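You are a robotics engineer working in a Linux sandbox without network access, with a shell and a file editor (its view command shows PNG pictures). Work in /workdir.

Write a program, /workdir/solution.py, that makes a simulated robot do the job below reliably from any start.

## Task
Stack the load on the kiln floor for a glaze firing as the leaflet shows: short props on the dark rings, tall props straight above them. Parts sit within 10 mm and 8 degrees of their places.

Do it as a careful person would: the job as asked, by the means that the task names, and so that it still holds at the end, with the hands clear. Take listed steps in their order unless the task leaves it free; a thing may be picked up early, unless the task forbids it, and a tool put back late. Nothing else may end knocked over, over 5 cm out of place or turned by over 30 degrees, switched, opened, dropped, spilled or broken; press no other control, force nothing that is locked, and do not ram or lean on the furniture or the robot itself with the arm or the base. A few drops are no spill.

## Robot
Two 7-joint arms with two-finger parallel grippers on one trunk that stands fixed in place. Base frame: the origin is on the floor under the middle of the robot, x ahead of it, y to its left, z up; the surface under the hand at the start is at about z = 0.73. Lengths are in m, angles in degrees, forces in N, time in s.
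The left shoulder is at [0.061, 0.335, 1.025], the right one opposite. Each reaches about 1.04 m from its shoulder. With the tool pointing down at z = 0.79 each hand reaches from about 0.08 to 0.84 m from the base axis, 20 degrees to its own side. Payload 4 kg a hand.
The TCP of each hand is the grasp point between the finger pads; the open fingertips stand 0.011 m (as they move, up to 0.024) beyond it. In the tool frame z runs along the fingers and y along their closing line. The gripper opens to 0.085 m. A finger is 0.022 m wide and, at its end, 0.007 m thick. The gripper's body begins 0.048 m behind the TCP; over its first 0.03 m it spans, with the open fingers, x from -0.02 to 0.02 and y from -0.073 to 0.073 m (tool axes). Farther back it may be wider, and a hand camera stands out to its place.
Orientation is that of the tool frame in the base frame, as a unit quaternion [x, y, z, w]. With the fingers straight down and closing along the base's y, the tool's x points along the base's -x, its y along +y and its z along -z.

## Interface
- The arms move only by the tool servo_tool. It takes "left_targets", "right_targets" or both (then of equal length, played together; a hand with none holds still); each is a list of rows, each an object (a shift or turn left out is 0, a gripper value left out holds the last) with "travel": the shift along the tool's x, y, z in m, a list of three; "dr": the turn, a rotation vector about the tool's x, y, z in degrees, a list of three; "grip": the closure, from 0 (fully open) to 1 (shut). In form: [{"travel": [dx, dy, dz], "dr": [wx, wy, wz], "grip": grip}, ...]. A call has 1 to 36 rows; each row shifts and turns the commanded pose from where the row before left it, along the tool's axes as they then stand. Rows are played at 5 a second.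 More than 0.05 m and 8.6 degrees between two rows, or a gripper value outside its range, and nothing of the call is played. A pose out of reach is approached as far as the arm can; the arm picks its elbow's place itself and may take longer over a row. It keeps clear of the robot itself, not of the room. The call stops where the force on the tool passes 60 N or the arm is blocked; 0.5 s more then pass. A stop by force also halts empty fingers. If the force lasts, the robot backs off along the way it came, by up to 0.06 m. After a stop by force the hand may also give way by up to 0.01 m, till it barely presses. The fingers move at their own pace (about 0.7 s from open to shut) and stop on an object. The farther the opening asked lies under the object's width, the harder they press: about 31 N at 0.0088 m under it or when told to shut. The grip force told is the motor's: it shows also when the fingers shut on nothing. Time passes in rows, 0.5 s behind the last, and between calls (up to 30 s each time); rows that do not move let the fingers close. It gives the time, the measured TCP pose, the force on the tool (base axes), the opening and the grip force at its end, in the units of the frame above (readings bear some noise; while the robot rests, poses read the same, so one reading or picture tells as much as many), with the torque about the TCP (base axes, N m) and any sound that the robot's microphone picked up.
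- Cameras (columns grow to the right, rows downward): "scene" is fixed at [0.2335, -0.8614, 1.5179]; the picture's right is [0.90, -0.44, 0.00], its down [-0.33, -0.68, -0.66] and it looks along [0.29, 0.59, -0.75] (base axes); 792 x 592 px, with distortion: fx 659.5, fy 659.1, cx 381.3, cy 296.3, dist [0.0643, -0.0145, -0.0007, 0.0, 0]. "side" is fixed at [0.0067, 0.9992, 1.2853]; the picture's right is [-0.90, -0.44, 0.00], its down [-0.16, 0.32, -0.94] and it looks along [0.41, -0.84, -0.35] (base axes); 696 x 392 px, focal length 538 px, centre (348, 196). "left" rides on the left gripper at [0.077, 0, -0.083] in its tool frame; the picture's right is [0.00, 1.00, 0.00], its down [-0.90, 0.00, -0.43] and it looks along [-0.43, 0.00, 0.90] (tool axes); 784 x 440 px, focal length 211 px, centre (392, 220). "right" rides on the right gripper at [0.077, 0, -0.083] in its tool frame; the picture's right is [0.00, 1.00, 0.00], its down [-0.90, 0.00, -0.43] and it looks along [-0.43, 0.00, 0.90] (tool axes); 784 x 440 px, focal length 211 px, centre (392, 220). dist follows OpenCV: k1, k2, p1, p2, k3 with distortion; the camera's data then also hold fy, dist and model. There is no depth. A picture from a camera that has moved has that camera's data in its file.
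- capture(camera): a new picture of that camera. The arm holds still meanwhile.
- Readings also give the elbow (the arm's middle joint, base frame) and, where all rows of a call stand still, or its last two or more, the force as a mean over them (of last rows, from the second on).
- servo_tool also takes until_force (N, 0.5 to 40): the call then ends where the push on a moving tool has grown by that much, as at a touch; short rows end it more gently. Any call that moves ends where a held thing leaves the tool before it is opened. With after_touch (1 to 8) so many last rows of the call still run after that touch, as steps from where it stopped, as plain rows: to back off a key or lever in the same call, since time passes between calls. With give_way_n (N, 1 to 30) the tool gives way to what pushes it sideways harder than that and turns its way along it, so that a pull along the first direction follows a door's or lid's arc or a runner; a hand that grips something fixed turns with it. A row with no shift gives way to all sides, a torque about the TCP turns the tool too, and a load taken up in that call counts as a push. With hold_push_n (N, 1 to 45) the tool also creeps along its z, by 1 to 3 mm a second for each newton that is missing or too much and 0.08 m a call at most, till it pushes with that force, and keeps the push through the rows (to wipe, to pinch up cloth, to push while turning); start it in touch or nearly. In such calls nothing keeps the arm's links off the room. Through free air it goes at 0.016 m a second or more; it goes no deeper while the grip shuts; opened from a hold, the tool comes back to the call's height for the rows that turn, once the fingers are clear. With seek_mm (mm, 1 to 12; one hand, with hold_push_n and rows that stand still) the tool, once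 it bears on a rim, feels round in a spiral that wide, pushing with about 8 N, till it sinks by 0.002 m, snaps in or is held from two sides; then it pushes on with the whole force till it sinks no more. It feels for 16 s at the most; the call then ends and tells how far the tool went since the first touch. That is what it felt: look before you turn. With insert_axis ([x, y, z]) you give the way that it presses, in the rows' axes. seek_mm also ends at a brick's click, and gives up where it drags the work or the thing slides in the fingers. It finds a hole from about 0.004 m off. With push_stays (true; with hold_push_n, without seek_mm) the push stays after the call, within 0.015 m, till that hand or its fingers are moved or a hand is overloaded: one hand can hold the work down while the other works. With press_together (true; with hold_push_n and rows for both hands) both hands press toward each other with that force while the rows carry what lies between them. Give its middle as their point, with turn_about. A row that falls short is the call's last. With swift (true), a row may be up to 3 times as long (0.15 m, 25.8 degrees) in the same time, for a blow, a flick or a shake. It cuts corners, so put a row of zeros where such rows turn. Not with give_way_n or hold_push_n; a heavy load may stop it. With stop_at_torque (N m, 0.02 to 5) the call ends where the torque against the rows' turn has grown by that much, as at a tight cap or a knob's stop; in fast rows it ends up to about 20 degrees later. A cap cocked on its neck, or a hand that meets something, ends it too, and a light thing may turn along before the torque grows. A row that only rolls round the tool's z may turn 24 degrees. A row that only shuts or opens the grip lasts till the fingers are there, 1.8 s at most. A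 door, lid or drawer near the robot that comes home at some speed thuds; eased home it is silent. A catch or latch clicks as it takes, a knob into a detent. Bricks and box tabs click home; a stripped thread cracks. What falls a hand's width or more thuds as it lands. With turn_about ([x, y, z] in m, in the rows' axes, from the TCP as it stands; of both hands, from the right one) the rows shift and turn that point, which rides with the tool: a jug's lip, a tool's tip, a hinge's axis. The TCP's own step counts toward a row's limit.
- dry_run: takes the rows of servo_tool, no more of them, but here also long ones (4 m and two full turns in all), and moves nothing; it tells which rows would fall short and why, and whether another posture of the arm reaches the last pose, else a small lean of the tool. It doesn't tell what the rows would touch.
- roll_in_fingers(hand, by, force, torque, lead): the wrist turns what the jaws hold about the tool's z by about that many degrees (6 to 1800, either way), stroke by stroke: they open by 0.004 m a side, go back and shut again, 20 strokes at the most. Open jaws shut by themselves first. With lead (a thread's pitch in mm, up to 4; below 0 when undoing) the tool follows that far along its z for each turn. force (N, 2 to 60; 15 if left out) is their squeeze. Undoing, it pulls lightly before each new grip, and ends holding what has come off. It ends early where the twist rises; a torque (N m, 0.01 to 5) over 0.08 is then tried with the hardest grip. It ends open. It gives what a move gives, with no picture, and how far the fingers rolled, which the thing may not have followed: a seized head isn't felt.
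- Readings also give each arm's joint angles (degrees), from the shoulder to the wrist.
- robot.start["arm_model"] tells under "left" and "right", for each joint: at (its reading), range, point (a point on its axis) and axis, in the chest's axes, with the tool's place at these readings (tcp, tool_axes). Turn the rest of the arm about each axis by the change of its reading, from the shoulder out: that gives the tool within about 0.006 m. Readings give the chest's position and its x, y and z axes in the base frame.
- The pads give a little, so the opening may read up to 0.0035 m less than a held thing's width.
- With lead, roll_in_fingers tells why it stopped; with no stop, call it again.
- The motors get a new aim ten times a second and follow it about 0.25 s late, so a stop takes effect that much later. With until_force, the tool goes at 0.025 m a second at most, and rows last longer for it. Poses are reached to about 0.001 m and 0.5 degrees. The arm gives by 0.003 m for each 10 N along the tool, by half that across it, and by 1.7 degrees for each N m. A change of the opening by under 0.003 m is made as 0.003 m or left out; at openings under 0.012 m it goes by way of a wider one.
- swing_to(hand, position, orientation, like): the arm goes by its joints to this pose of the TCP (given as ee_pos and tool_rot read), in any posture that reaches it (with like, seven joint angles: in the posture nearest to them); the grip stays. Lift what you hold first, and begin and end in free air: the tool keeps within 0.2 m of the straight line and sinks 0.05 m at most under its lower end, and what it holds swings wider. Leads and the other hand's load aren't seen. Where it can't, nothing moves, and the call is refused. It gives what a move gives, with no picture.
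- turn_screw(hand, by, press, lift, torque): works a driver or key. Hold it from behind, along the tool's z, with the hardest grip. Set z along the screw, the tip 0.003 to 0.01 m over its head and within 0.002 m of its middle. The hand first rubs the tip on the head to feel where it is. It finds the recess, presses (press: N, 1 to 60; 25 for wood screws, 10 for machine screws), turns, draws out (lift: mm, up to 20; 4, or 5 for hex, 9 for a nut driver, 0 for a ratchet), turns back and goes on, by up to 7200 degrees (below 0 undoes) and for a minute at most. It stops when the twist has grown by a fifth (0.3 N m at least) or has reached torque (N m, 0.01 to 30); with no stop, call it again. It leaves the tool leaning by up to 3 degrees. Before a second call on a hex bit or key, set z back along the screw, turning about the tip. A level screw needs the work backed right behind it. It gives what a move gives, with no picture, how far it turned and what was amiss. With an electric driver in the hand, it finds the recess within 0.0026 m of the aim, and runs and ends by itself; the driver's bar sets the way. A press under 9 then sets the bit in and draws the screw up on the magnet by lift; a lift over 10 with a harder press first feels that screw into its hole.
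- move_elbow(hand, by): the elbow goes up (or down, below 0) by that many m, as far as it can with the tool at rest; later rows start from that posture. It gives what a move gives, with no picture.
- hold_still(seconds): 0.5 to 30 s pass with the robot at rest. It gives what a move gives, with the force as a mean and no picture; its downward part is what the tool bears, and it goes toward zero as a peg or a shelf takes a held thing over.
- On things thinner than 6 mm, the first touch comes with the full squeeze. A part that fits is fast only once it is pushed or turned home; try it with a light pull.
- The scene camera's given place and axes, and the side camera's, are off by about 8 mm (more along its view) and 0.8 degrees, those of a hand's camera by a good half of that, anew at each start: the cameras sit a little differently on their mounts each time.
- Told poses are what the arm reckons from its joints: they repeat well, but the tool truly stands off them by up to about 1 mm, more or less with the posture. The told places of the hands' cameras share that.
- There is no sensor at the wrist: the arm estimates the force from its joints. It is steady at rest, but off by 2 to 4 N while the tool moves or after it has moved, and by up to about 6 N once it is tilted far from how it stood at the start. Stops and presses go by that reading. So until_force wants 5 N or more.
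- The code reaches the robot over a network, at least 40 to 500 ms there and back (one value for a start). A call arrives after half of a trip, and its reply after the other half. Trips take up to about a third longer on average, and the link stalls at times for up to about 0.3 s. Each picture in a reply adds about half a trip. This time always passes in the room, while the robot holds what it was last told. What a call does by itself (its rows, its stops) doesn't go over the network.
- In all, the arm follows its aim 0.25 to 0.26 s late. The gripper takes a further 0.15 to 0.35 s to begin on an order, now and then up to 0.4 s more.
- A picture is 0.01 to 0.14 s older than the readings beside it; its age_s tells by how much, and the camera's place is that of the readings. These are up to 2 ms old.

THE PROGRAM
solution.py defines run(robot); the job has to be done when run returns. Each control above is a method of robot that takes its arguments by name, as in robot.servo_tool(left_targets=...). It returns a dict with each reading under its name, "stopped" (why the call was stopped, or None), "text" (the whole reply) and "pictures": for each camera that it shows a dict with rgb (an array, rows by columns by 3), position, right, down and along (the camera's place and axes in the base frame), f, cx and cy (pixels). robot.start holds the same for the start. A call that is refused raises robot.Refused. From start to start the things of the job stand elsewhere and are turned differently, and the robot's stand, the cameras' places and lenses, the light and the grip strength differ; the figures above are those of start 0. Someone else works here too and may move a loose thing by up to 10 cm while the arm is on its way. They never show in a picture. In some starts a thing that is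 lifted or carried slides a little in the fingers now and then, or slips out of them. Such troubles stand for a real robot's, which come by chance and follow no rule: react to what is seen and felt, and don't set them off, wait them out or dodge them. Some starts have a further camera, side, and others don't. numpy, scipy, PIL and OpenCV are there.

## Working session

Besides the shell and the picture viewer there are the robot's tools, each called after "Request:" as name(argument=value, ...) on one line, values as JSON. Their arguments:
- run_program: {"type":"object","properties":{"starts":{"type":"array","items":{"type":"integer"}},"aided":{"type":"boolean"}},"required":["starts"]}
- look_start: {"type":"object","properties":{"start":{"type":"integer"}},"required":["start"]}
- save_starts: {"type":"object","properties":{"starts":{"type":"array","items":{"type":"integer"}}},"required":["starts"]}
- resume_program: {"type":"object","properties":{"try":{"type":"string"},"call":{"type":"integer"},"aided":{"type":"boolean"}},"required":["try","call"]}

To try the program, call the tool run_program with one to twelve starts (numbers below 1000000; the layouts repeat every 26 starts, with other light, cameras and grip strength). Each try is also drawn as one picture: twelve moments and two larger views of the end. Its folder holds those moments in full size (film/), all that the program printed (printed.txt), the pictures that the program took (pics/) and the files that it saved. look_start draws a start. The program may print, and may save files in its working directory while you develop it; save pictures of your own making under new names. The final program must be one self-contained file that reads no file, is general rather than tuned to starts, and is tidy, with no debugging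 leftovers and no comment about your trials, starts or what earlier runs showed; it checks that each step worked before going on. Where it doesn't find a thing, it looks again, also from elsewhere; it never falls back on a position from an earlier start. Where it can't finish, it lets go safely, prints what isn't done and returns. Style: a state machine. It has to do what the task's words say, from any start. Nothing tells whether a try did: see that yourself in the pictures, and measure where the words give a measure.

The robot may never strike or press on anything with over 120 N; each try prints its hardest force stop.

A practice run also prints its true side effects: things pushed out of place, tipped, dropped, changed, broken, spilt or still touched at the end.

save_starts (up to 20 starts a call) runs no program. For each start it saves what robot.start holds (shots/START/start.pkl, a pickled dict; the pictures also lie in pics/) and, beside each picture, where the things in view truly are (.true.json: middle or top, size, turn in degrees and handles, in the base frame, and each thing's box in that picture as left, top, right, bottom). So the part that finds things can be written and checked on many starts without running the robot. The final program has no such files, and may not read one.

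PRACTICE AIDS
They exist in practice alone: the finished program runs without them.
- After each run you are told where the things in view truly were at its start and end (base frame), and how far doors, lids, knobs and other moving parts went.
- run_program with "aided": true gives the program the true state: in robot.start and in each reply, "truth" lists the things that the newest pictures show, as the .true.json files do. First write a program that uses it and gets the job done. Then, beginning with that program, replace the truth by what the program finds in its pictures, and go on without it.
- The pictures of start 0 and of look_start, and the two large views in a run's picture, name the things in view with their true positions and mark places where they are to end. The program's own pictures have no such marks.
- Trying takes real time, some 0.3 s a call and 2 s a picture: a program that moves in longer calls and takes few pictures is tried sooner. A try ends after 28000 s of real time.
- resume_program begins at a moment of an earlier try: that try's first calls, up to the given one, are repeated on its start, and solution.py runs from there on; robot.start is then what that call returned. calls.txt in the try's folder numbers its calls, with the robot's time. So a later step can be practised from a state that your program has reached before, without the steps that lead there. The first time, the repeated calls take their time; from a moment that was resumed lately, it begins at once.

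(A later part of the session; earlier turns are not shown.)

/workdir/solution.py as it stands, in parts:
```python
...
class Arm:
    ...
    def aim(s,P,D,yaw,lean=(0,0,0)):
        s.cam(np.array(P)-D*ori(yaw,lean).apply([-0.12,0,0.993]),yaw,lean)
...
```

View /workdir/view/a.png

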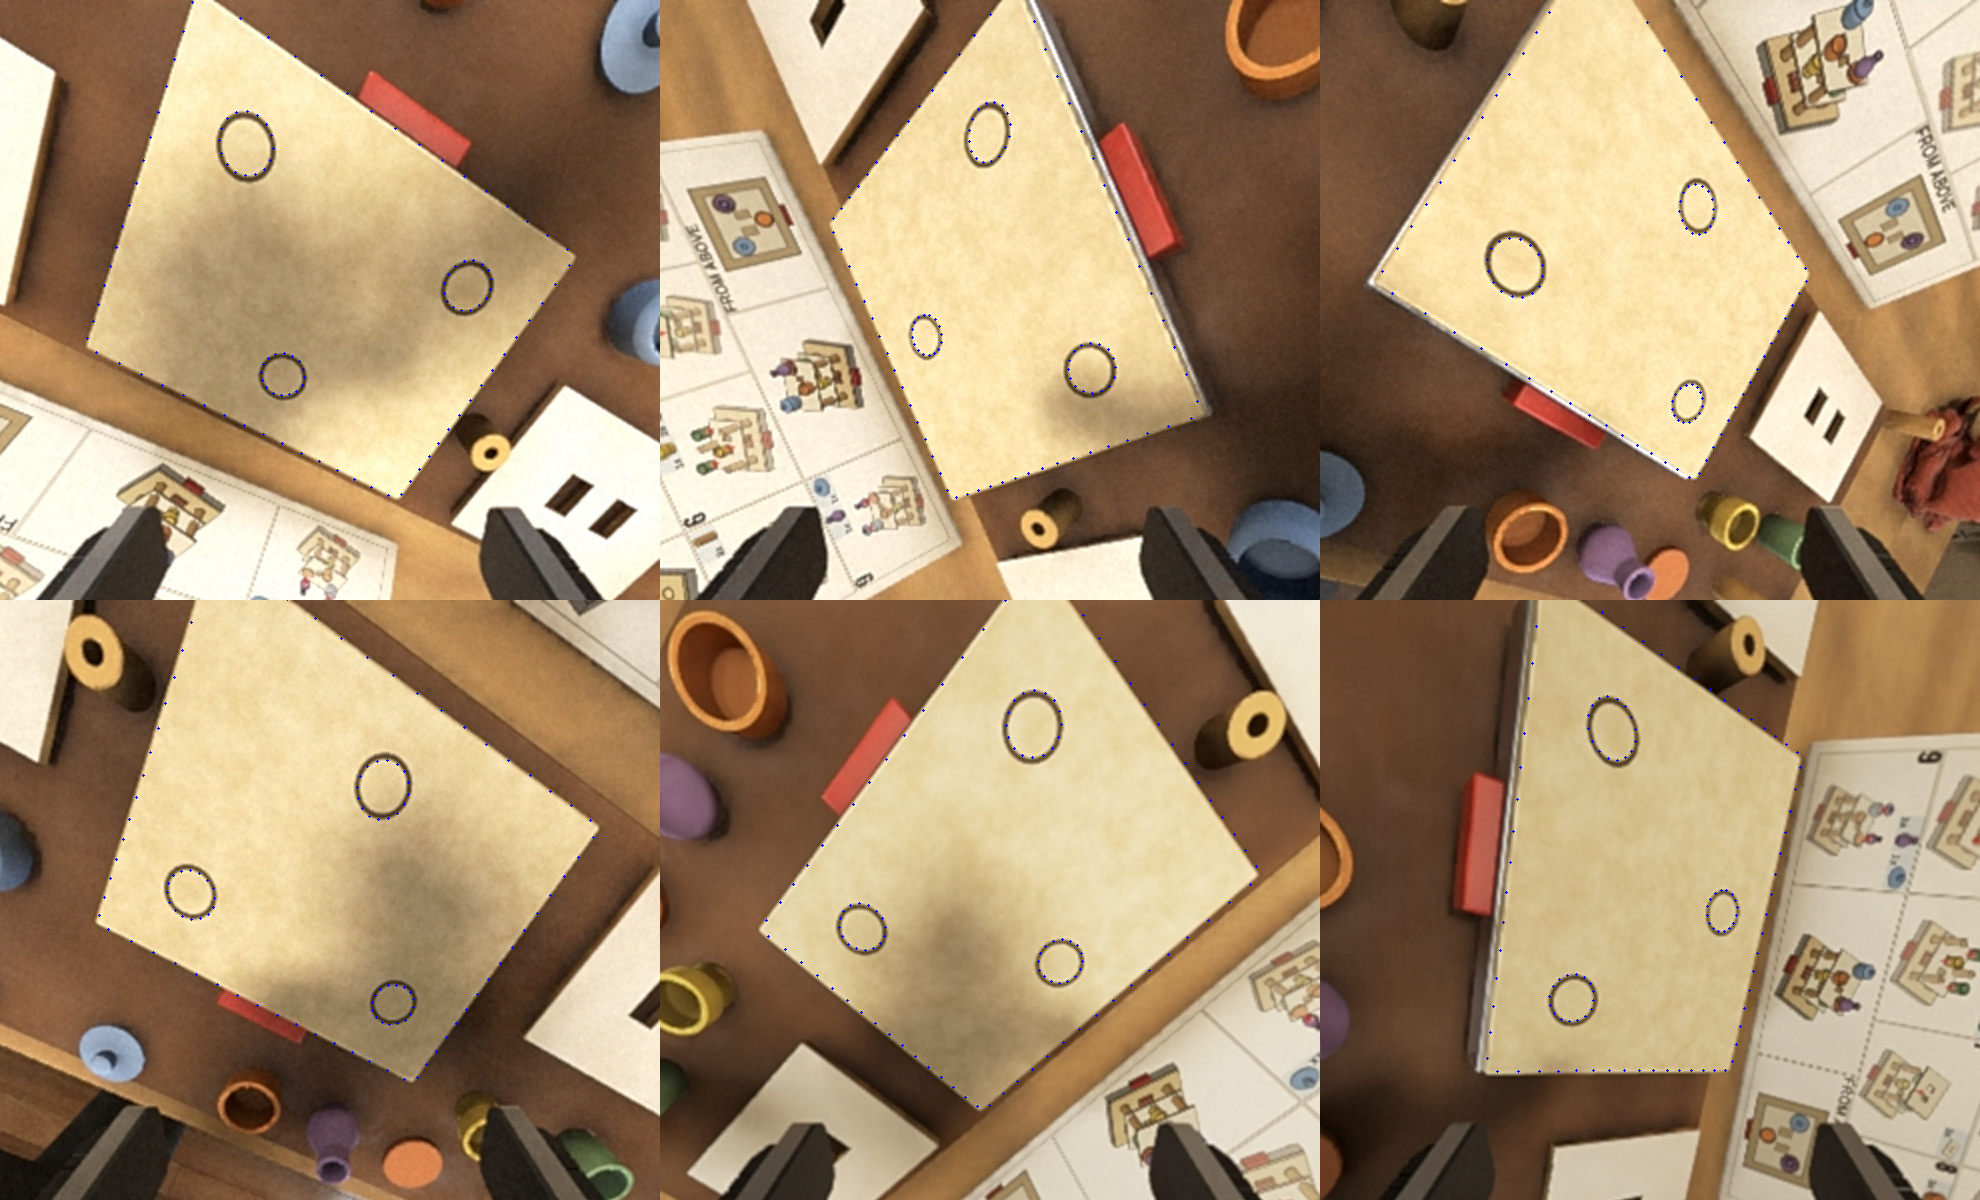

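```bash
cd /workdir; cat > dev/ik0.py <<'E'
import numpy as np,pickle,glob
from scipy.spatial.transform import Rotation as Rot
def unit(v): return v/np.maximum(np.linalg.norm(v,axis=-1,keepdims=True),1e-12)
def dot(a,b): return (a*b).sum(-1)
UP=np.array([0,0,1.])
st=pickle.load(open('shots/0/start.pkl','rb'))
def turn(a,b,ax): return np.degrees(np.arctan2(dot(np.cross(a,b),ax),dot(a,b)))
class A:
    def __init__(s,h):
        m=st['arm_model'][h];P=np.array(m['point'])+st['chest position'];ax=np.array(m['axis'])
        s.S=P[1];s.a=np.linalg.norm(P[3]-P[1]);s.b=np.linalg.norm(P[5]-P[3]);s.c=np.linalg.norm(np.array(m['tcp'])+st['chest position']-P[5])
        s.sg=np.sign(ax[0,2]);print(s.S,s.a,s.b,s.c,s.sg,dot(ax[4],P[5]-P[3]),dot(ax[6],m['tool_axes'][2]))
    def ik(s,p,R):
        z=R[...,2];W=p-s.c*z;v=W-s.S;d=np.linalg.norm(v,axis=-1)
        out=unit(v*[1,1,0]);side=np.cross(UP,out)
        ac=lambda x:np.arccos(np.clip(x,-1,1))
        j2=ac(v[...,2]/d)-ac((s.a**2+d**2-s.b**2)/(2*s.a*d))
        E=s.S+s.a*(np.sin(j2)[...,None]*out+np.cos(j2)[...,None]*UP);f=unit(W-E);n=unit(np.cross(f,z))
        return np.stack([s.sg*np.degrees(np.arctan2(v[...,1],v[...,0])),np.degrees(j2),0*d,np.degrees(ac((d**2-s.a**2-s.b**2)/(2*s.a*s.b))),-s.sg*turn(side,n,f),np.degrees(ac(dot(f,z))),-s.sg*turn(n,-R[...,1],z)],-1)
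ar={h:A(h) for h in('left','right')}
for s in pickle.load(open('runs/007_start0/shots.pkl','rb'))['shots']:
    h=s['cam'];r=s['read']
    print(h,ar[h].ik(np.array(r[h+'_ee_pos']),Rot.from_quat(r[h+'_tool_rot']).as_matrix()).round(0),r[h+'_joint angles'])
for s in pickle.load(open('runs/005_start0/shots.pkl','rb'))[10:13]:
    h=s['cam'];r=s['read']
    print(h,ar[h].ik(np.array(r[h+'_ee_pos']),Rot.from_quat(r[h+'_tool_rot']).as_matrix()).round(0),r[h+'_joint angles'])
E
python3 dev/ik0.py
```

```text
[0.0613 0.3354 1.025 ] 0.4207752012654739 0.31435734443464175 0.30950098545885124 -1.0 0.31429418 1.00000596
[ 0.0566 -0.3339  1.025 ] 0.4208917913193366 0.31440098600354294 0.3095001453957654 1.0 -0.31435178 -1.00000032
left [ 37.  61.   0.  24.   0.  95. 114.] [33.6, 61.1, -16.4, 25.0, 14.5, 94.8, 110.4]
left [ 34.  24.   0. 114. -29.   8. 115.] [23.7, 24.6, -12.6, 113.8, 6.8, 7.4, 81.3]
left [  48.   24.    0.  114.   28.    8. -113.] [71.1, 25.8, 32.9, 115.5, -60.2, 13.1, -28.2]
left [ 45.  53.   0.  41.   0.  86. -74.] [57.9, 55.4, 43.3, 43.0, -34.2, 90.3, -59.1]
left [ 31.  49.   0.  55.  -0.  76. -31.] [43.5, 50.6, 33.0, 56.6, -25.3, 79.1, -16.0]
left [ 16.  40.   0.  73.   0.  67. -16.] [33.4, 42.1, 33.9, 74.4, -23.3, 70.4, 1.2]
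left [-0. 37.  0. 79.  0. 65.  0.] [18.6, 39.7, 35.3, 79.4, -23.3, 68.2, 19.1]
left [ -1.  17.   0. 113.   0.  50.   1.] [28.7, 19.5, 39.3, 113.5, -15.4, 52.3, 18.5]
left [ 23.  21.   0. 107.   0.  52. -23.] [48.9, 22.7, 36.1, 108.2, -16.2, 54.3, -5.4]
left [ 41.  30.   0.  91.  -0.  59. -41.] [61.4, 32.5, 33.2, 92.0, -19.6, 61.5, -22.8]
right [ 20.  40.   0.  66.  -0.  74. 115.] [-4.3, 50.9, -56.7, 65.6, 40.8, 82.5, 89.2]
right [ 15.  13.   0. 132. -86.   5. 174.] [-5.1, 14.6, -23.3, 131.6, 63.9, 0.7, 25.6]
right [  34.   13.    0.  132.   90.    5. -178.] [50.5, 12.8, 19.9, 133.3, -27.5, -0.2, -59.8]
right [ 29.  36.   0.  74.   0.  70. -75.] [43.6, 36.6, 25.9, 75.7, -15.8, 71.3, -62.2]
right [ 12.  39.   0.  75.  -0.  66. -12.] [19.2, 38.2, 14.0, 76.7, -9.5, 66.1, -4.0]
right [-5. 37.  0. 77. -0. 65.  5.] [3.2, 37.3, 15.5, 78.6, -10.4, 65.4, 13.7]
right [-21.  42.   0.  68.  -0.  69.  21.] [-14.1, 42.2, 15.0, 69.1, -10.8, 70.0, 29.2]
right [-29.  24.   0. 102.  -0.  54.  30.] [-19.0, 23.6, 15.5, 103.0, -7.8, 54.4, 37.9]
right [ -7.  18.   0. 112.  -0.  50.   8.] [2.9, 17.5, 14.1, 112.5, -5.6, 50.6, 14.2]
right [ 17.  19.   0. 109.   0.  51. -17.] [23.4, 18.7, 8.8, 110.1, -3.5, 51.3, -12.8]
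left [ 46.  30.   0. 127.  61.  17.  76.] [-2.4, 74.6, -89.7, 126.0, 94.4, 92.3, 56.0]
left [ 24.  26.   0. 141. 122.   9.  35.] [-26.0, 75.7, -95.0, 139.2, 95.2, 89.8, 66.0]
left [ 57.  36.   0. 114.  42.  26.  86.] [12.1, 75.5, -87.0, 112.9, 93.9, 93.4, 55.7]
```

```bash
mkdir -p /workdir/src; cd /workdir; cat > src/10_geom.py <<'E'
"""Stacks a kiln load for a glaze firing, as the leaflet shows.

The hand cameras are calibrated on the kiln floor, and every part is found by fitting its outline
to pictures from several sides. A state machine then takes the leaflet's steps in their order.
Lengths are in metres and angles in degrees, but for the tables of sizes, which are in millimetres.
"""
import itertools
from dataclasses import dataclass

import cv2
import numpy as np
from scipy.optimize import least_squares
from scipy.spatial import cKDTree
from scipy.spatial.transform import Rotation

MM = 1e-3
UP = np.array([0.0, 0.0, 1.0])
FLAT = np.array([1.0, 1.0, 0.0])
HAND_DOWN = np.diag([-1.0, 1.0, -1.0])
CAMERA_IN_TOOL = np.array([0.077, 0.0, -0.083])
FULL_GAP = 0.085


# ---------------------------------------------------------------------------------------------
# Geometry
# ---------------------------------------------------------------------------------------------

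def dot(a, b):
    return (a * b).sum(-1)


def length(v):
    return np.sqrt(dot(v, v))


def unit(v):
    return v / np.maximum(length(v), 1e-12)[..., None]


def turn(vector):
    """Rotation matrix of a rotation vector in degrees."""
    return Rotation.from_rotvec(vector, degrees=True).as_matrix()


def turn_vector(R):
    return Rotation.from_matrix(R).as_rotvec(degrees=True)


def spin(yaw):
    return turn(np.multiply.outer(yaw, UP))


def angle(a, b):
    return np.degrees(np.arctan2(length(np.cross(a, b)), dot(a, b)))


def angle_about(a, b, axis):
    return np.degrees(np.arctan2(dot(np.cross(a, b), axis), dot(a, b)))


def tipping(a, b):
    """Rotation vector of the least turn that takes direction a to b."""
    return unit(np.cross(a, b)) * angle(a, b)[..., None]


def heading(v):
    return np.degrees(np.arctan2(v[..., 1], v[..., 0]))


def wrap(a, period=360.0):
    return (a + period / 2) % period - period / 2


def tool_axes(yaw, lean=(0.0, 0.0, 0.0)):
    """The tool pointing down, turned about the vertical, then leant by a rotation vector."""
    return turn(lean) @ spin(yaw) @ HAND_DOWN


class Pose:
    """A rigid pose, or an array of them."""

    def __init__(self, p, R=np.eye(3)):
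        p, R = np.asarray(p, float), np.asarray(R, float)
        count = np.broadcast_shapes(p.shape[:-1], R.shape[:-2])
        self.p, self.R = np.broadcast_to(p, count + (3,)), np.broadcast_to(R, count + (3, 3))

    def __matmul__(self, other):
        return Pose(self.p + dot(self.R, other.p[..., None, :]), self.R @ other.R)

    def __getitem__(self, index):
        return Pose(self.p[index], self.R[index])

    def __len__(self):
        return len(self.p)

    @staticmethod
    def join(poses):
        return Pose(np.concatenate([q.p.reshape(-1, 3) for q in poses]),
                    np.concatenate([q.R.reshape(-1, 3, 3) for q in poses]))

    @property
    def axis(self):
        return self.R[..., 2]

    def inverse(self):
        back = np.swapaxes(self.R, -1, -2)
        return Pose(-dot(back, self.p[..., None, :]), back)

    def outer(self, points):
        """Own coordinates to base coordinates."""
        return points @ np.swapaxes(self.R, -1, -2) + self.p[..., None, :]

    def inner(self, points):
        return (points - self.p[..., None, :]) @ self.R

    def shifted(self, by):
        return Pose(self.p + by, self.R)

    def raised(self, by):
        return self.shifted(np.multiply.outer(by, UP))
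E
cat > src/40_arm.py <<'E'


# ---------------------------------------------------------------------------------------------
# The arms
# ---------------------------------------------------------------------------------------------

class Halted(Exception):
    """A move ended before its goal."""


class Arm:
    """One arm: its readings, a model of its reach with the elbow up, and its moves."""

    def __init__(self, robot, name):
        self.robot, self.name, self.reading = robot, name, robot.start
        model = robot.start["arm_model"][name]
        joints = np.array(model["point"] + [model["tcp"]]) + robot.start["chest position"]
        self.shoulder = joints[1]
        self.upper, self.fore, self.hand = length(joints[[3, 5, 7]] - joints[[1, 3, 5]])
        self.side = -np.sign(model["axis"][0][2])
        self.aim = self.pose
        self.mount = np.zeros(6)

    @property
    def pose(self):
        return Pose(self.reading[self.name + "_ee_pos"],
                    Rotation.from_quat(self.reading[self.name + "_tool_rot"]).as_matrix())

    @property
    def gap(self):
        return self.reading[self.name + "_finger_gap"]

    @property
    def joints(self):
        return np.array(self.reading[self.name + "_joint angles"])

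    def posture(self, pose):
        """Joint angles, wrist and elbow for these tool poses, with the elbow at its highest."""
        wrist = pose.p - self.hand * pose.axis
        span = wrist - self.shoulder
        far, a, b = length(span), self.upper, self.fore
        outward = unit(span * FLAT)
        lift = angle(span, UP) - np.degrees(np.arccos(np.clip((a * a + far * far - b * b) / (2 * a * far), -1, 1)))
        bend = np.degrees(np.arccos(np.clip((far * far - a * a - b * b) / (2 * a * b), -1, 1)))
        rise = np.radians(lift)[..., None]
        elbow = self.shoulder + a * (np.sin(rise) * outward + np.cos(rise) * UP)
        fore = unit(wrist - elbow)
        hinge = unit(np.cross(fore, pose.axis))
        joints = [-self.side * heading(span), lift, 0 * lift, bend,
                  self.side * angle_about(np.cross(UP, outward), hinge, fore), angle(fore, pose.axis),
                  self.side * angle_about(hinge, -pose.R[..., 1], pose.axis)]
        return np.stack(joints, -1), wrist, elbow

    def ease(self, pose):
        """Degrees left before a joint's end, a stretched arm or a straight wrist."""
        q = self.posture(pose)[0]
        return np.min([130 - np.abs(q[..., 0]), q[..., 3] - 14, 144 - q[..., 3], 120 - np.abs(q[..., 4]),
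                       q[..., 5] - 10, 114 - q[..., 5], 168 - np.abs(q[..., 6])], 0)

    def sweep(self, start, goal):
        """Poses along a straight line, turning the way round that keeps the last joint in range."""
        ends = Pose.join([start, goal])
        lean = tipping(-UP, ends.axis)
        yaw = heading((turn(-lean) @ ends.R @ HAND_DOWN)[..., 0])
        q = self.posture(ends)[0]
        if length(start.p - self.aim.p) < 0.002 and length(turn_vector(start.R.T @ self.aim.R)) < 1:
            q[0] = self.joints
        by_joints = -self.side * np.diff(q[:, 0] + q[:, 6])[0]
        swing = by_joints + wrap(yaw[1] - yaw[0] - by_joints)
        steps = int(max(length(goal.p - start.p) / 0.025, (abs(swing) + length(lean[1] - lean[0])) / 7.5)) + 1
        t = np.linspace(0, 1, steps + 1)
        return Pose(start.p + np.outer(t, goal.p - start.p),
                    tool_axes(yaw[0] + swing * t, lean[0] + np.outer(t, lean[1] - lean[0])))

    def rows(self, path):
        """The path as rows for the robot, each from the one before."""
        path = Pose.join([self.aim, path])
        steps = path[:-1].inverse() @ path[1:]
        return [{"travel": p.tolist(), "dr": w.tolist()} for p, w in zip(steps.p, turn_vector(steps.R))]

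    def reaches(self, path):
        """Asks the robot whether the arm can follow this path from where it is."""
        keep = np.unique(np.linspace(0, len(path) - 1, 36).round().astype(int))
        try:
            reply = self.robot.dry_run(**{self.name + "_targets": self.rows(path[keep])})
        except self.robot.Refused:
            return False
        return "fall short" not in reply["text"]

    def follow(self, path, gap=None, **options):
        """Plays a path and lets the arm come to rest. Raises Halted if it doesn't get to the end."""
        rows = []
        for row in self.rows(path):
            parts = int(max(length(np.array(row["travel"])) / 0.035, length(np.array(row["dr"])) / 8.2)) + 1
            rows += [{key: [x / parts for x in value] for key, value in row.items()} for _ in range(parts)]
        if gap is not None:
            rows[0]["grip"] = float(np.clip(1 - gap / FULL_GAP, 0, 1))
        rows += [{}, {}]
        for first in range(0, len(rows), 36):
            self.reading = self.robot.servo_tool(**{self.name + "_targets": rows[first:first + 36]}, **options)
            if self.reading["stopped"] or "out of reach" in self.reading["text"]:
                break
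        goal, now = Pose.join([path])[-1], self.pose
        miss, twist = length(now.p - goal.p), length(turn_vector(goal.R.T @ now.R))
        if self.reading["stopped"] or miss > 0.006 or twist > 3:
            self.aim = now
            raise Halted(self.reading["stopped"] or "the %s arm fell short" % self.name)
        self.aim = goal if miss < 0.002 and twist < 1 else now

    def go(self, goal, gap=None, **options):
        self.follow(self.sweep(self.aim, goal)[1:], gap, **options)

    def grip(self, gap):
        """Moves the fingers to this opening; 0 squeezes."""
        closure = float(np.clip(1 - gap / FULL_GAP, 0, 1))
        self.reading = self.robot.servo_tool(**{self.name + "_targets": [{"grip": closure}, {}]})

    def cramped(self):
        """Whether the posture has drifted far from elbow-up."""
        return abs(self.joints[2]) > 50 or self.joints[5] < 5 or abs(self.joints[4]) > 120

    def swing(self, goal):
        """Goes by the joints to this pose with the elbow up. Wants free air all round."""
        try:
            self.reading = self.robot.swing_to(
                hand=self.name, position=goal.p.tolist(), like=self.posture(goal)[0].tolist(),
                orientation=Rotation.from_matrix(goal.R).as_quat().tolist())
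        except self.robot.Refused as why:
            raise Halted(str(why))
        self.aim = self.pose
E
cat > dev/collect.py <<'E'
import pickle
def run(robot):
    log=[]; T=robot.start['truth']
    F=[t for t in T if t['name']=='kiln floor'][0]; xf,yf,_=F['centre']; P=np.array([xf,yf,0.784])
    arms=[Arm(robot,h) for h in('left','right')]
    def shot(a,tag):
        r=robot.capture(camera=a.name)
        print(a.name,tag,a.reading['t'],a.joints,((a.pose.p-a.aim.p)*1000).round(1),a.ease(a.pose).round())
        log.append(dict(cam=a.name,tag=tag,pic=r['pictures'][a.name],truth=r.get('truth'),read={k:v for k,v in a.reading.items() if k not in('pictures','truth','arm_model')}))
    def cam(c,R): return Pose(np.array(c)-R@CAMERA_IN_TOOL,R)
    for a in arms:
        a.go(a.aim.raised(1.1-a.aim.p[2]))
        a.swing(Pose([0.38,0.47*a.side,1.1],tool_axes(110*a.side)))
    for a in arms:
        g=a.side
        d=unit((P-a.shoulder)*FLAT); az=heading(d); L=np.cross(d,UP)
        a.go(Pose([0.38,0.08*g,1.08],tool_axes(100*g))); shot(a,'first')
        for yaw,lean,D in[(50,0,0.23),(130,28,0.26),(230,-28,0.26),(290,0,0.29)]:
            for rad in (0,8,-8,16,-16,24,32):
                R=tool_axes(az+yaw*g,d*lean*g+L*rad)
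                q=cam(P-D*R@[-0.12,0,0.993],R)
                if a.ease(q)>8: break
            try: a.go(q);shot(a,'cal')
            except Halted as e: print('HALT',e)
        for dx,dy in [(0.11,0.12),(0.11,0.28),(0.11,0.44),(-0.06,0.44),(-0.06,0.28),(-0.06,0.12)]:
            try: a.go(cam([xf+dx,yf+dy*g,1.0],tool_axes(180*g)));shot(a,'sur')
            except Halted as e: print('HALT',e)
        for t in T:
            if (t['tilt']>5 or 'cone' in t['name']) and (t['centre'][1]-yf)*g>0:
                c=np.array(t['centre']);az=heading(c-a.shoulder)
                try:
                    for yaw in (130,230):
                        for lean in (0,10,20,30):
                            R=tool_axes(az+yaw*g,np.cross(UP,unit((c-a.shoulder)*FLAT))*lean)
                            q=Pose(c-0.11*R[:,2],R)
                            if a.ease(q)>3: break
                        a.go(q);shot(a,'near')
                    a.go(a.aim.raised(0.06))
                except Halted as e: print('HALT',e)
        a.go(a.aim.raised(1.08-a.aim.p[2]))
        a.go(Pose([0.38,0.47*g,1.1],tool_axes(180*g)))
    pickle.dump(dict(shots=log,truth=T,start=robot.start['pictures']),open('shots.pkl','wb'))
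E
cat src/10_geom.py src/40_arm.py dev/collect.py > solution.py
```

```text
(no output)
```

Request:
run_program(starts=[1,3], aided=true)

```text
start 1: the program ran to its end; ended at 112 s after 57 calls; force stops 0; side effects: none; picture: runs/008_start1/film.png
truly, at the start (base frame, m): kiln floor middle [0.414, 0.074, 0.761], turned 6.0 degrees; short kiln prop middle [0.405, 0.486, 0.76], turned -112.0 degrees; short kiln prop middle [0.362, 0.375, 0.76], turned -98.0 degrees; short kiln prop middle [0.273, 0.32, 0.76], turned 10.0 degrees; vented kiln batt middle [0.455, 0.355, 0.751], turned -90.0 degrees; tall kiln prop middle [0.268, -0.188, 0.77], turned 166.0 degrees; tall kiln prop middle [0.245, -0.382, 0.761], turned -138.0 degrees; tall kiln prop middle [0.25, -0.14, 0.77], turned -90.0 degrees; vented kiln batt middle [0.455, -0.155, 0.751], turned -90.0 degrees; salt dish middle [0.33, 0.483, 0.752], turned 127.0 degrees; small tumbler middle [0.377, -0.344, 0.755], turned -136.0 degrees; salt dish middle [0.209, 0.46, 0.752], turned -177.0 degrees; small tumbler middle [0.333, -0.227, 0.764], turned 68.0 degrees; cone pack middle [0.215, 0.341, 0.756], turned 120.0 degrees; egg cup middle [0.35, -0.121, 0.76], turned 158.0 degrees; little jar middle [0.33, 0.29, 0.76], turned -90.0 degrees
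truly, at the end (base frame, m): kiln floor middle [0.414, 0.074, 0.761], turned 6.0 degrees; short kiln prop middle [0.405, 0.486, 0.76], turned -112.0 degrees; short kiln prop middle [0.362, 0.375, 0.76], turned -98.0 degrees; short kiln prop middle [0.273, 0.32, 0.76], turned 10.0 degrees; vented kiln batt middle [0.455, 0.355, 0.751], turned -90.0 degrees; tall kiln prop middle [0.268, -0.188, 0.77], turned 166.0 degrees; tall kiln prop middle [0.245, -0.382, 0.761], turned -138.0 degrees; tall kiln prop middle [0.25, -0.14, 0.77], turned -90.0 degrees; vented kiln batt middle [0.455, -0.155, 0.751], turned -90.0 degrees; salt dish middle [0.33, 0.483, 0.752], turned 127.0 degrees; small tumbler middle [0.377, -0.344, 0.755], turned -136.0 degrees; salt dish middle [0.209, 0.46, 0.752], turned -177.0 degrees; small tumbler middle [0.333, -0.227, 0.764], turned 68.0 degrees; cone pack middle [0.215, 0.341, 0.756], turned 120.0 degrees; egg cup middle [0.35, -0.121, 0.76], turned 158.0 degrees; little jar middle [0.33, 0.29, 0.76], turned -90.0 degrees
left first 15.4 [ 16.9  15.4 -28.   84.    7.2  82.6  34.8] [ 1.  -0.2  0.9] 32.0
left cal 19.2 [  5.   34.7 -42.   90.8  25.1  64.3 112.9] [ 0.1 -0.1  0.1] 34.0
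left cal 23.6 [ 50.   27.9 -16.8  95.9  33.   75.3   6.4] [ 0.6 -0.7  1.1] 42.0
left cal 29.2 [  6.9  27.1  -4.7  96.  -24.4  71.3 -14.2] [ 0.2 -0.7  0.4] 42.0
left cal 33.0 [  48.2   22.5   10.8   89.1   -4.4   68.9 -110.7] [ 0.3 -0.3  0.3] 45.0
left sur 36.4 [ 17.8  22.4  -2.  104.2   1.   53.8 -20.3] [-0.3 -0.4  0.2] 41.0
left sur 39.2 [ -2.5  19.7   1.5 108.4  -0.4  52.2   4. ] [ 0.  -0.3  0.2] 36.0
left sur 41.9 [-21.9  24.2   4.8 101.1  -2.1  55.   27.5] [-0.1 -0.1 -0.1] 43.0
left sur 44.8 [-32.8   7.4   8.2 125.8  -1.   47.   41.5] [ 0.  -0.6  0.3] 18.0
left sur 47.5 [-13.7  -0.7  -6.9 134.8  -0.2  46.1   6.7] [-0.3 -0.3  0.4] 9.0
left sur 50.3 [  7.9   5.3 -25.5 129.    2.9  46.4 -35.5] [-0.4 -1.2  0.4] 15.0
left near 53.3 [-18.5  10.1 -16.5 139.6   4.1  40.8  46.2] [-0.2 -0.7  0.7] 4.0
left near 57.5 [-3.900e+00  9.200e+00  2.000e-01  1.401e+02  1.000e-01  4.060e+01
 -4.820e+01] [-0.4 -0.7  0.5] 4.0
right first 69.2 [ 16.4  15.4 -28.7  84.5   7.3  82.1  34.8] [ 0.   0.4 -1.5] 32.0
right cal 73.4 [ 24.5  48.1 -44.3  67.9  32.5  76.2 112.9] [0. 0. 0.] 34.0
right cal 77.8 [ 60.4  38.7 -16.7  76.4  35.7  81.4  14.2] [0.9 0.2 0.7] 36.0
right cal 83.3 [ 20.9  38.8 -11.9  75.7 -19.9  76.2 -25. ] [0.4 0.5 0.4] 36.0
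right cal 87.1 [  58.2   35.8   10.9   66.9   -6.9   77.9 -108.6] [ 0.1 -0.2  0.2] 36.0
right sur 90.3 [ 34.2  30.2  -2.8  90.8   1.6  59.  -37. ] [0.5 0.1 0.2] 49.0
right sur 93.1 [ 16.5  21.9  -1.3 105.    0.5  53.2 -17.7] [0.8 0.4 0.2] 39.0
right sur 95.9 [ -4.   19.9   2.2 108.2  -1.1  52.1   7.1] [ 1.  -0.8  0. ] 36.0
right sur 98.7 [-6.900e+00 -5.000e-01  3.000e+00  1.347e+02 -1.000e-01  4.600e+01
  1.030e+01] [ 1.2 -0.3 -0.2] 9.0
right sur 101.5 [ 13.5   3.9 -16.5 130.2   1.4  46.1 -30.6] [ 0.5 -0.1  0.1] 14.0
right sur 104.2 [ 34.6  17.8 -22.3 113.3   8.6  50.5 -61. ] [0.5 0.  0.5] 31.0

start 3: the program ran to its end; ended at 141 s after 72 calls; force stops 0; side effects: none; picture: runs/008_start3/film.png
truly, at the start (base frame, m): kiln floor middle [0.413, -0.05, 0.761], turned -90.0 degrees; short kiln prop middle [0.222, 0.233, 0.76], turned 0.0 degrees; short kiln prop middle [0.391, 0.391, 0.743], turned -2.0 degrees; short kiln prop middle [0.254, 0.172, 0.76], turned 73.0 degrees; vented kiln batt middle [0.455, 0.205, 0.751], turned -90.0 degrees; tall kiln prop middle [0.267, -0.298, 0.77], turned 98.0 degrees; tall kiln prop middle [0.24, -0.488, 0.743], turned 180.0 degrees; tall kiln prop middle [0.238, -0.347, 0.77], turned -24.0 degrees; vented kiln batt middle [0.455, -0.305, 0.751], turned -90.0 degrees; salt dish middle [0.309, 0.33, 0.752], turned -116.0 degrees; small tumbler middle [0.333, -0.352, 0.764], turned -9.0 degrees; salt dish middle [0.33, 0.225, 0.752], turned -90.0 degrees; small tumbler middle [0.43, -0.496, 0.749], turned -5.0 degrees; cone pack middle [0.25, 0.12, 0.756], turned -90.0 degrees; egg cup middle [0.319, -0.293, 0.76], turned -170.0 degrees; little jar middle [0.331, 0.158, 0.76], turned 0.0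 degrees
truly, at the end (base frame, m): kiln floor middle [0.413, -0.05, 0.761], turned -90.0 degrees; short kiln prop middle [0.222, 0.233, 0.76], turned 0.0 degrees; short kiln prop middle [0.391, 0.391, 0.743], turned -2.0 degrees; short kiln prop middle [0.254, 0.172, 0.76], turned 73.0 degrees; vented kiln batt middle [0.455, 0.205, 0.751], turned -90.0 degrees; tall kiln prop middle [0.267, -0.298, 0.77], turned 98.0 degrees; tall kiln prop middle [0.24, -0.488, 0.743], turned 180.0 degrees; tall kiln prop middle [0.238, -0.347, 0.77], turned -24.0 degrees; vented kiln batt middle [0.455, -0.305, 0.751], turned -90.0 degrees; salt dish middle [0.309, 0.33, 0.752], turned -116.0 degrees; small tumbler middle [0.333, -0.352, 0.764], turned -9.0 degrees; salt dish middle [0.33, 0.225, 0.752], turned -90.0 degrees; small tumbler middle [0.43, -0.496, 0.749], turned -5.0 degrees; cone pack middle [0.25, 0.12, 0.756], turned -90.0 degrees; egg cup middle [0.319, -0.293, 0.76], turned -170.0 degrees; little jar middle [0.331, 0.158, 0.76], turned 0.0 degrees
  82.4  35.3] [-0.1 -0.6  1. ] 32.0
left cal 18.7 [ 21.6  45.3 -43.5  72.2  30.3  74.  113.3] [-0.4 -1.   1.3] 34.0
left cal 23.0 [ 59.8  36.4 -15.8  80.4  34.8  80.   13.1] [-0.8 -0.8  1.6] 37.0
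left cal 28.5 [ 19.4  36.5  -9.9  79.7 -21.4  75.4 -22.5] [-1.  -1.2  1.1] 37.0
left cal 32.2 [  58.    33.    12.    71.7   -7.    75.8 -108.5] [-1.  -1.1  1.2] 38.0
left sur 35.3 [ 32.7  28.4  -1.8  93.9   0.9  57.7 -34.6] [-0.9 -1.   0.9] 48.0
left sur 38.0 [ 1.440e+01  2.080e+01  1.000e-01  1.067e+02 -2.000e-01  5.250e+01
 -1.410e+01] [-0.2 -0.7  0. ] 37.0
left sur 40.7 [ -6.1  19.9   3.8 108.2  -1.8  52.1  10.9] [ 0.4 -0.5 -0.4] 35.0
left sur 43.4 [-1.040e+01 -2.000e-01  5.500e+00  1.344e+02 -1.000e-01  4.590e+01
  1.610e+01] [0.5 0.1 0.1] 9.0
left sur 46.2 [  9.8   2.1 -15.1 131.9   0.6  46.1 -25.3] [-0.5 -0.3  0.6] 12.0
left sur 48.9 [ 31.3  15.4 -23.2 116.5   7.8  49.6 -58.6] [-1.3 -0.5  1.1] 27.0
left near 53.0 [-24.9  22.9 -18.5 122.1  11.5  37.   39. ] [ 0.2 -1.  -0.2] 21.0
left near 57.1 [ -3.9  21.2   8.9 123.1  -6.1  36.2 -42.4] [ 0.1 -0.9 -0.1] 21.0
left near 64.5 [ 19.3  17.2 -34.  129.9  15.5  36.6  34.5] [-1.  -0.4  1.5] 14.0
left near 68.6 [ 39.5  14.3  -9.5 130.6   3.5  35.3 -52.2] [-1.2 -0.1  1.2] 13.0
right first 81.2 [ 16.2  15.4 -28.7  84.5   7.3  82.   34.6] [ 1.   0.2 -1.1] 32.0
right cal 85.0 [  7.7  37.1 -43.3  87.8  26.9  65.9 111.8] [0. 0. 0.] 34.0
right cal 89.3 [ 51.8  29.4 -17.3  93.7  33.7  76.1   7.2] [-0.1 -0.8  0.3] 41.0
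right cal 94.8 [  9.   28.2  -6.5  94.  -23.6  71.1 -15.9] [ 0.  -0.2  0.6] 41.0
right cal 98.5 [  50.4   24.    10.5   87.    -4.5   69.3 -110.7] [-0.8  0.2 -0.2] 44.0
right sur 101.8 [ 20.6  23.   -2.6 103.3   1.3  53.7 -23.7] [-0.6  0.3  0. ] 42.0
right sur 104.5 [  0.4  19.3   0.7 109.   -0.2  51.6   0.4] [ 0.3 -0.1  0.8] 36.0
right sur 107.2 [-19.5  22.9   4.3 103.3  -2.   53.8  24.6] [ 0.7 -0.3  0.4] 41.0
right sur 109.9 [-29.6   5.5   7.8 128.2  -1.   46.2  38. ] [ 0.6 -0.7  0.2] 16.0
right sur 112.6 [-1.010e+01 -1.200e+00 -9.400e+00  1.353e+02 -1.000e-01  4.580e+01
  7.000e-01] [-0.4 -1.   0.3] 9.0
right sur 115.3 [ 11.9   7.  -26.8 127.4   4.5  46.4 -41.7] [-0.5 -0.3 -0.2] 17.0
right near 119.4 [-37.8  11.7   4.5 139.   -1.9  29.1  53.9] [ 1.1 -0.9  0.2] 5.0
right near 123.5 [-18.4  12.4  27.3 139.5 -11.5  30.1 -34.5] [ 1.4 -0.3 -0.4] 5.0
right near 129.7 [-23.9  27.3   0.7 109.9  -0.5  42.8  51.4] [ 1.2 -0.4 -0.2] 33.0
right near 133.8 [ -4.8  28.7  27.4 110.7 -18.3  44.8 -31. ] [ 1.3 -0.7 -0.1] 33.0
```

```bash
cd /workdir; ls; ls src dev runs view | head -100; cat src/10_geom.py
```

```text
dev
pics
runs
shots
solution.py
src
start0
view
dev:
c0.py
collect.py
fuse.py
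fuse2.py
g1.py
grid.py
ik0.py
leaf.py
lib0.py
lib1.py
mont.py
tr.py
v0.py
x0.npy

runs:
003_start1
004_start0
005_start0
006_start0
007_start0
007_start1
007_start3
008_start1
008_start3

src:
10_geom.py
40_arm.py

view:
Hs.npy
a.png
b.png
fused.png
fused2.png
leaf.png
m0.png
m12.png
m18.png
m6.png
p1.png
"""Stacks a kiln load for a glaze firing, as the leaflet shows.

The hand cameras are calibrated on the kiln floor, and every part is found by fitting its outline
to pictures from several sides. A state machine then takes the leaflet's steps in their order.
Lengths are in metres and angles in degrees, but for the tables of sizes, which are in millimetres.
"""
import itertools
from dataclasses import dataclass

import cv2
import numpy as np
from scipy.optimize import least_squares
from scipy.spatial import cKDTree
from scipy.spatial.transform import Rotation

MM = 1e-3
UP = np.array([0.0, 0.0, 1.0])
FLAT = np.array([1.0, 1.0, 0.0])
HAND_DOWN = np.diag([-1.0, 1.0, -1.0])
CAMERA_IN_TOOL = np.array([0.077, 0.0, -0.083])
FULL_GAP = 0.085


# ---------------------------------------------------------------------------------------------
# Geometry
# ---------------------------------------------------------------------------------------------

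def dot(a, b):
    return (a * b).sum(-1)


def length(v):
    return np.sqrt(dot(v, v))


def unit(v):
    return v / np.maximum(length(v), 1e-12)[..., None]


def turn(vector):
    """Rotation matrix of a rotation vector in degrees."""
    return Rotation.from_rotvec(vector, degrees=True).as_matrix()


def turn_vector(R):
    return Rotation.from_matrix(R).as_rotvec(degrees=True)


def spin(yaw):
    return turn(np.multiply.outer(yaw, UP))


def angle(a, b):
    return np.degrees(np.arctan2(length(np.cross(a, b)), dot(a, b)))


def angle_about(a, b, axis):
    return np.degrees(np.arctan2(dot(np.cross(a, b), axis), dot(a, b)))


def tipping(a, b):
    """Rotation vector of the least turn that takes direction a to b."""
    return unit(np.cross(a, b)) * angle(a, b)[..., None]


def heading(v):
    return np.degrees(np.arctan2(v[..., 1], v[..., 0]))


def wrap(a, period=360.0):
    return (a + period / 2) % period - period / 2


def tool_axes(yaw, lean=(0.0, 0.0, 0.0)):
    """The tool pointing down, turned about the vertical, then leant by a rotation vector."""
    return turn(lean) @ spin(yaw) @ HAND_DOWN


class Pose:
    """A rigid pose, or an array of them."""

    def __init__(self, p, R=np.eye(3)):
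        p, R = np.asarray(p, float), np.asarray(R, float)
        count = np.broadcast_shapes(p.shape[:-1], R.shape[:-2])
        self.p, self.R = np.broadcast_to(p, count + (3,)), np.broadcast_to(R, count + (3, 3))

    def __matmul__(self, other):
        return Pose(self.p + dot(self.R, other.p[..., None, :]), self.R @ other.R)

    def __getitem__(self, index):
        return Pose(self.p[index], self.R[index])

    def __len__(self):
        return len(self.p)

    @staticmethod
    def join(poses):
        return Pose(np.concatenate([q.p.reshape(-1, 3) for q in poses]),
                    np.concatenate([q.R.reshape(-1, 3, 3) for q in poses]))

    @property
    def axis(self):
        return self.R[..., 2]

    def inverse(self):
        back = np.swapaxes(self.R, -1, -2)
        return Pose(-dot(back, self.p[..., None, :]), back)

    def outer(self, points):
        """Own coordinates to base coordinates."""
        return points @ np.swapaxes(self.R, -1, -2) + self.p[..., None, :]

    def inner(self, points):
        return (points - self.p[..., None, :]) @ self.R

    def shifted(self, by):
        return Pose(self.p + by, self.R)

    def raised(self, by):
        return self.shifted(np.multiply.outer(by, UP))
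```

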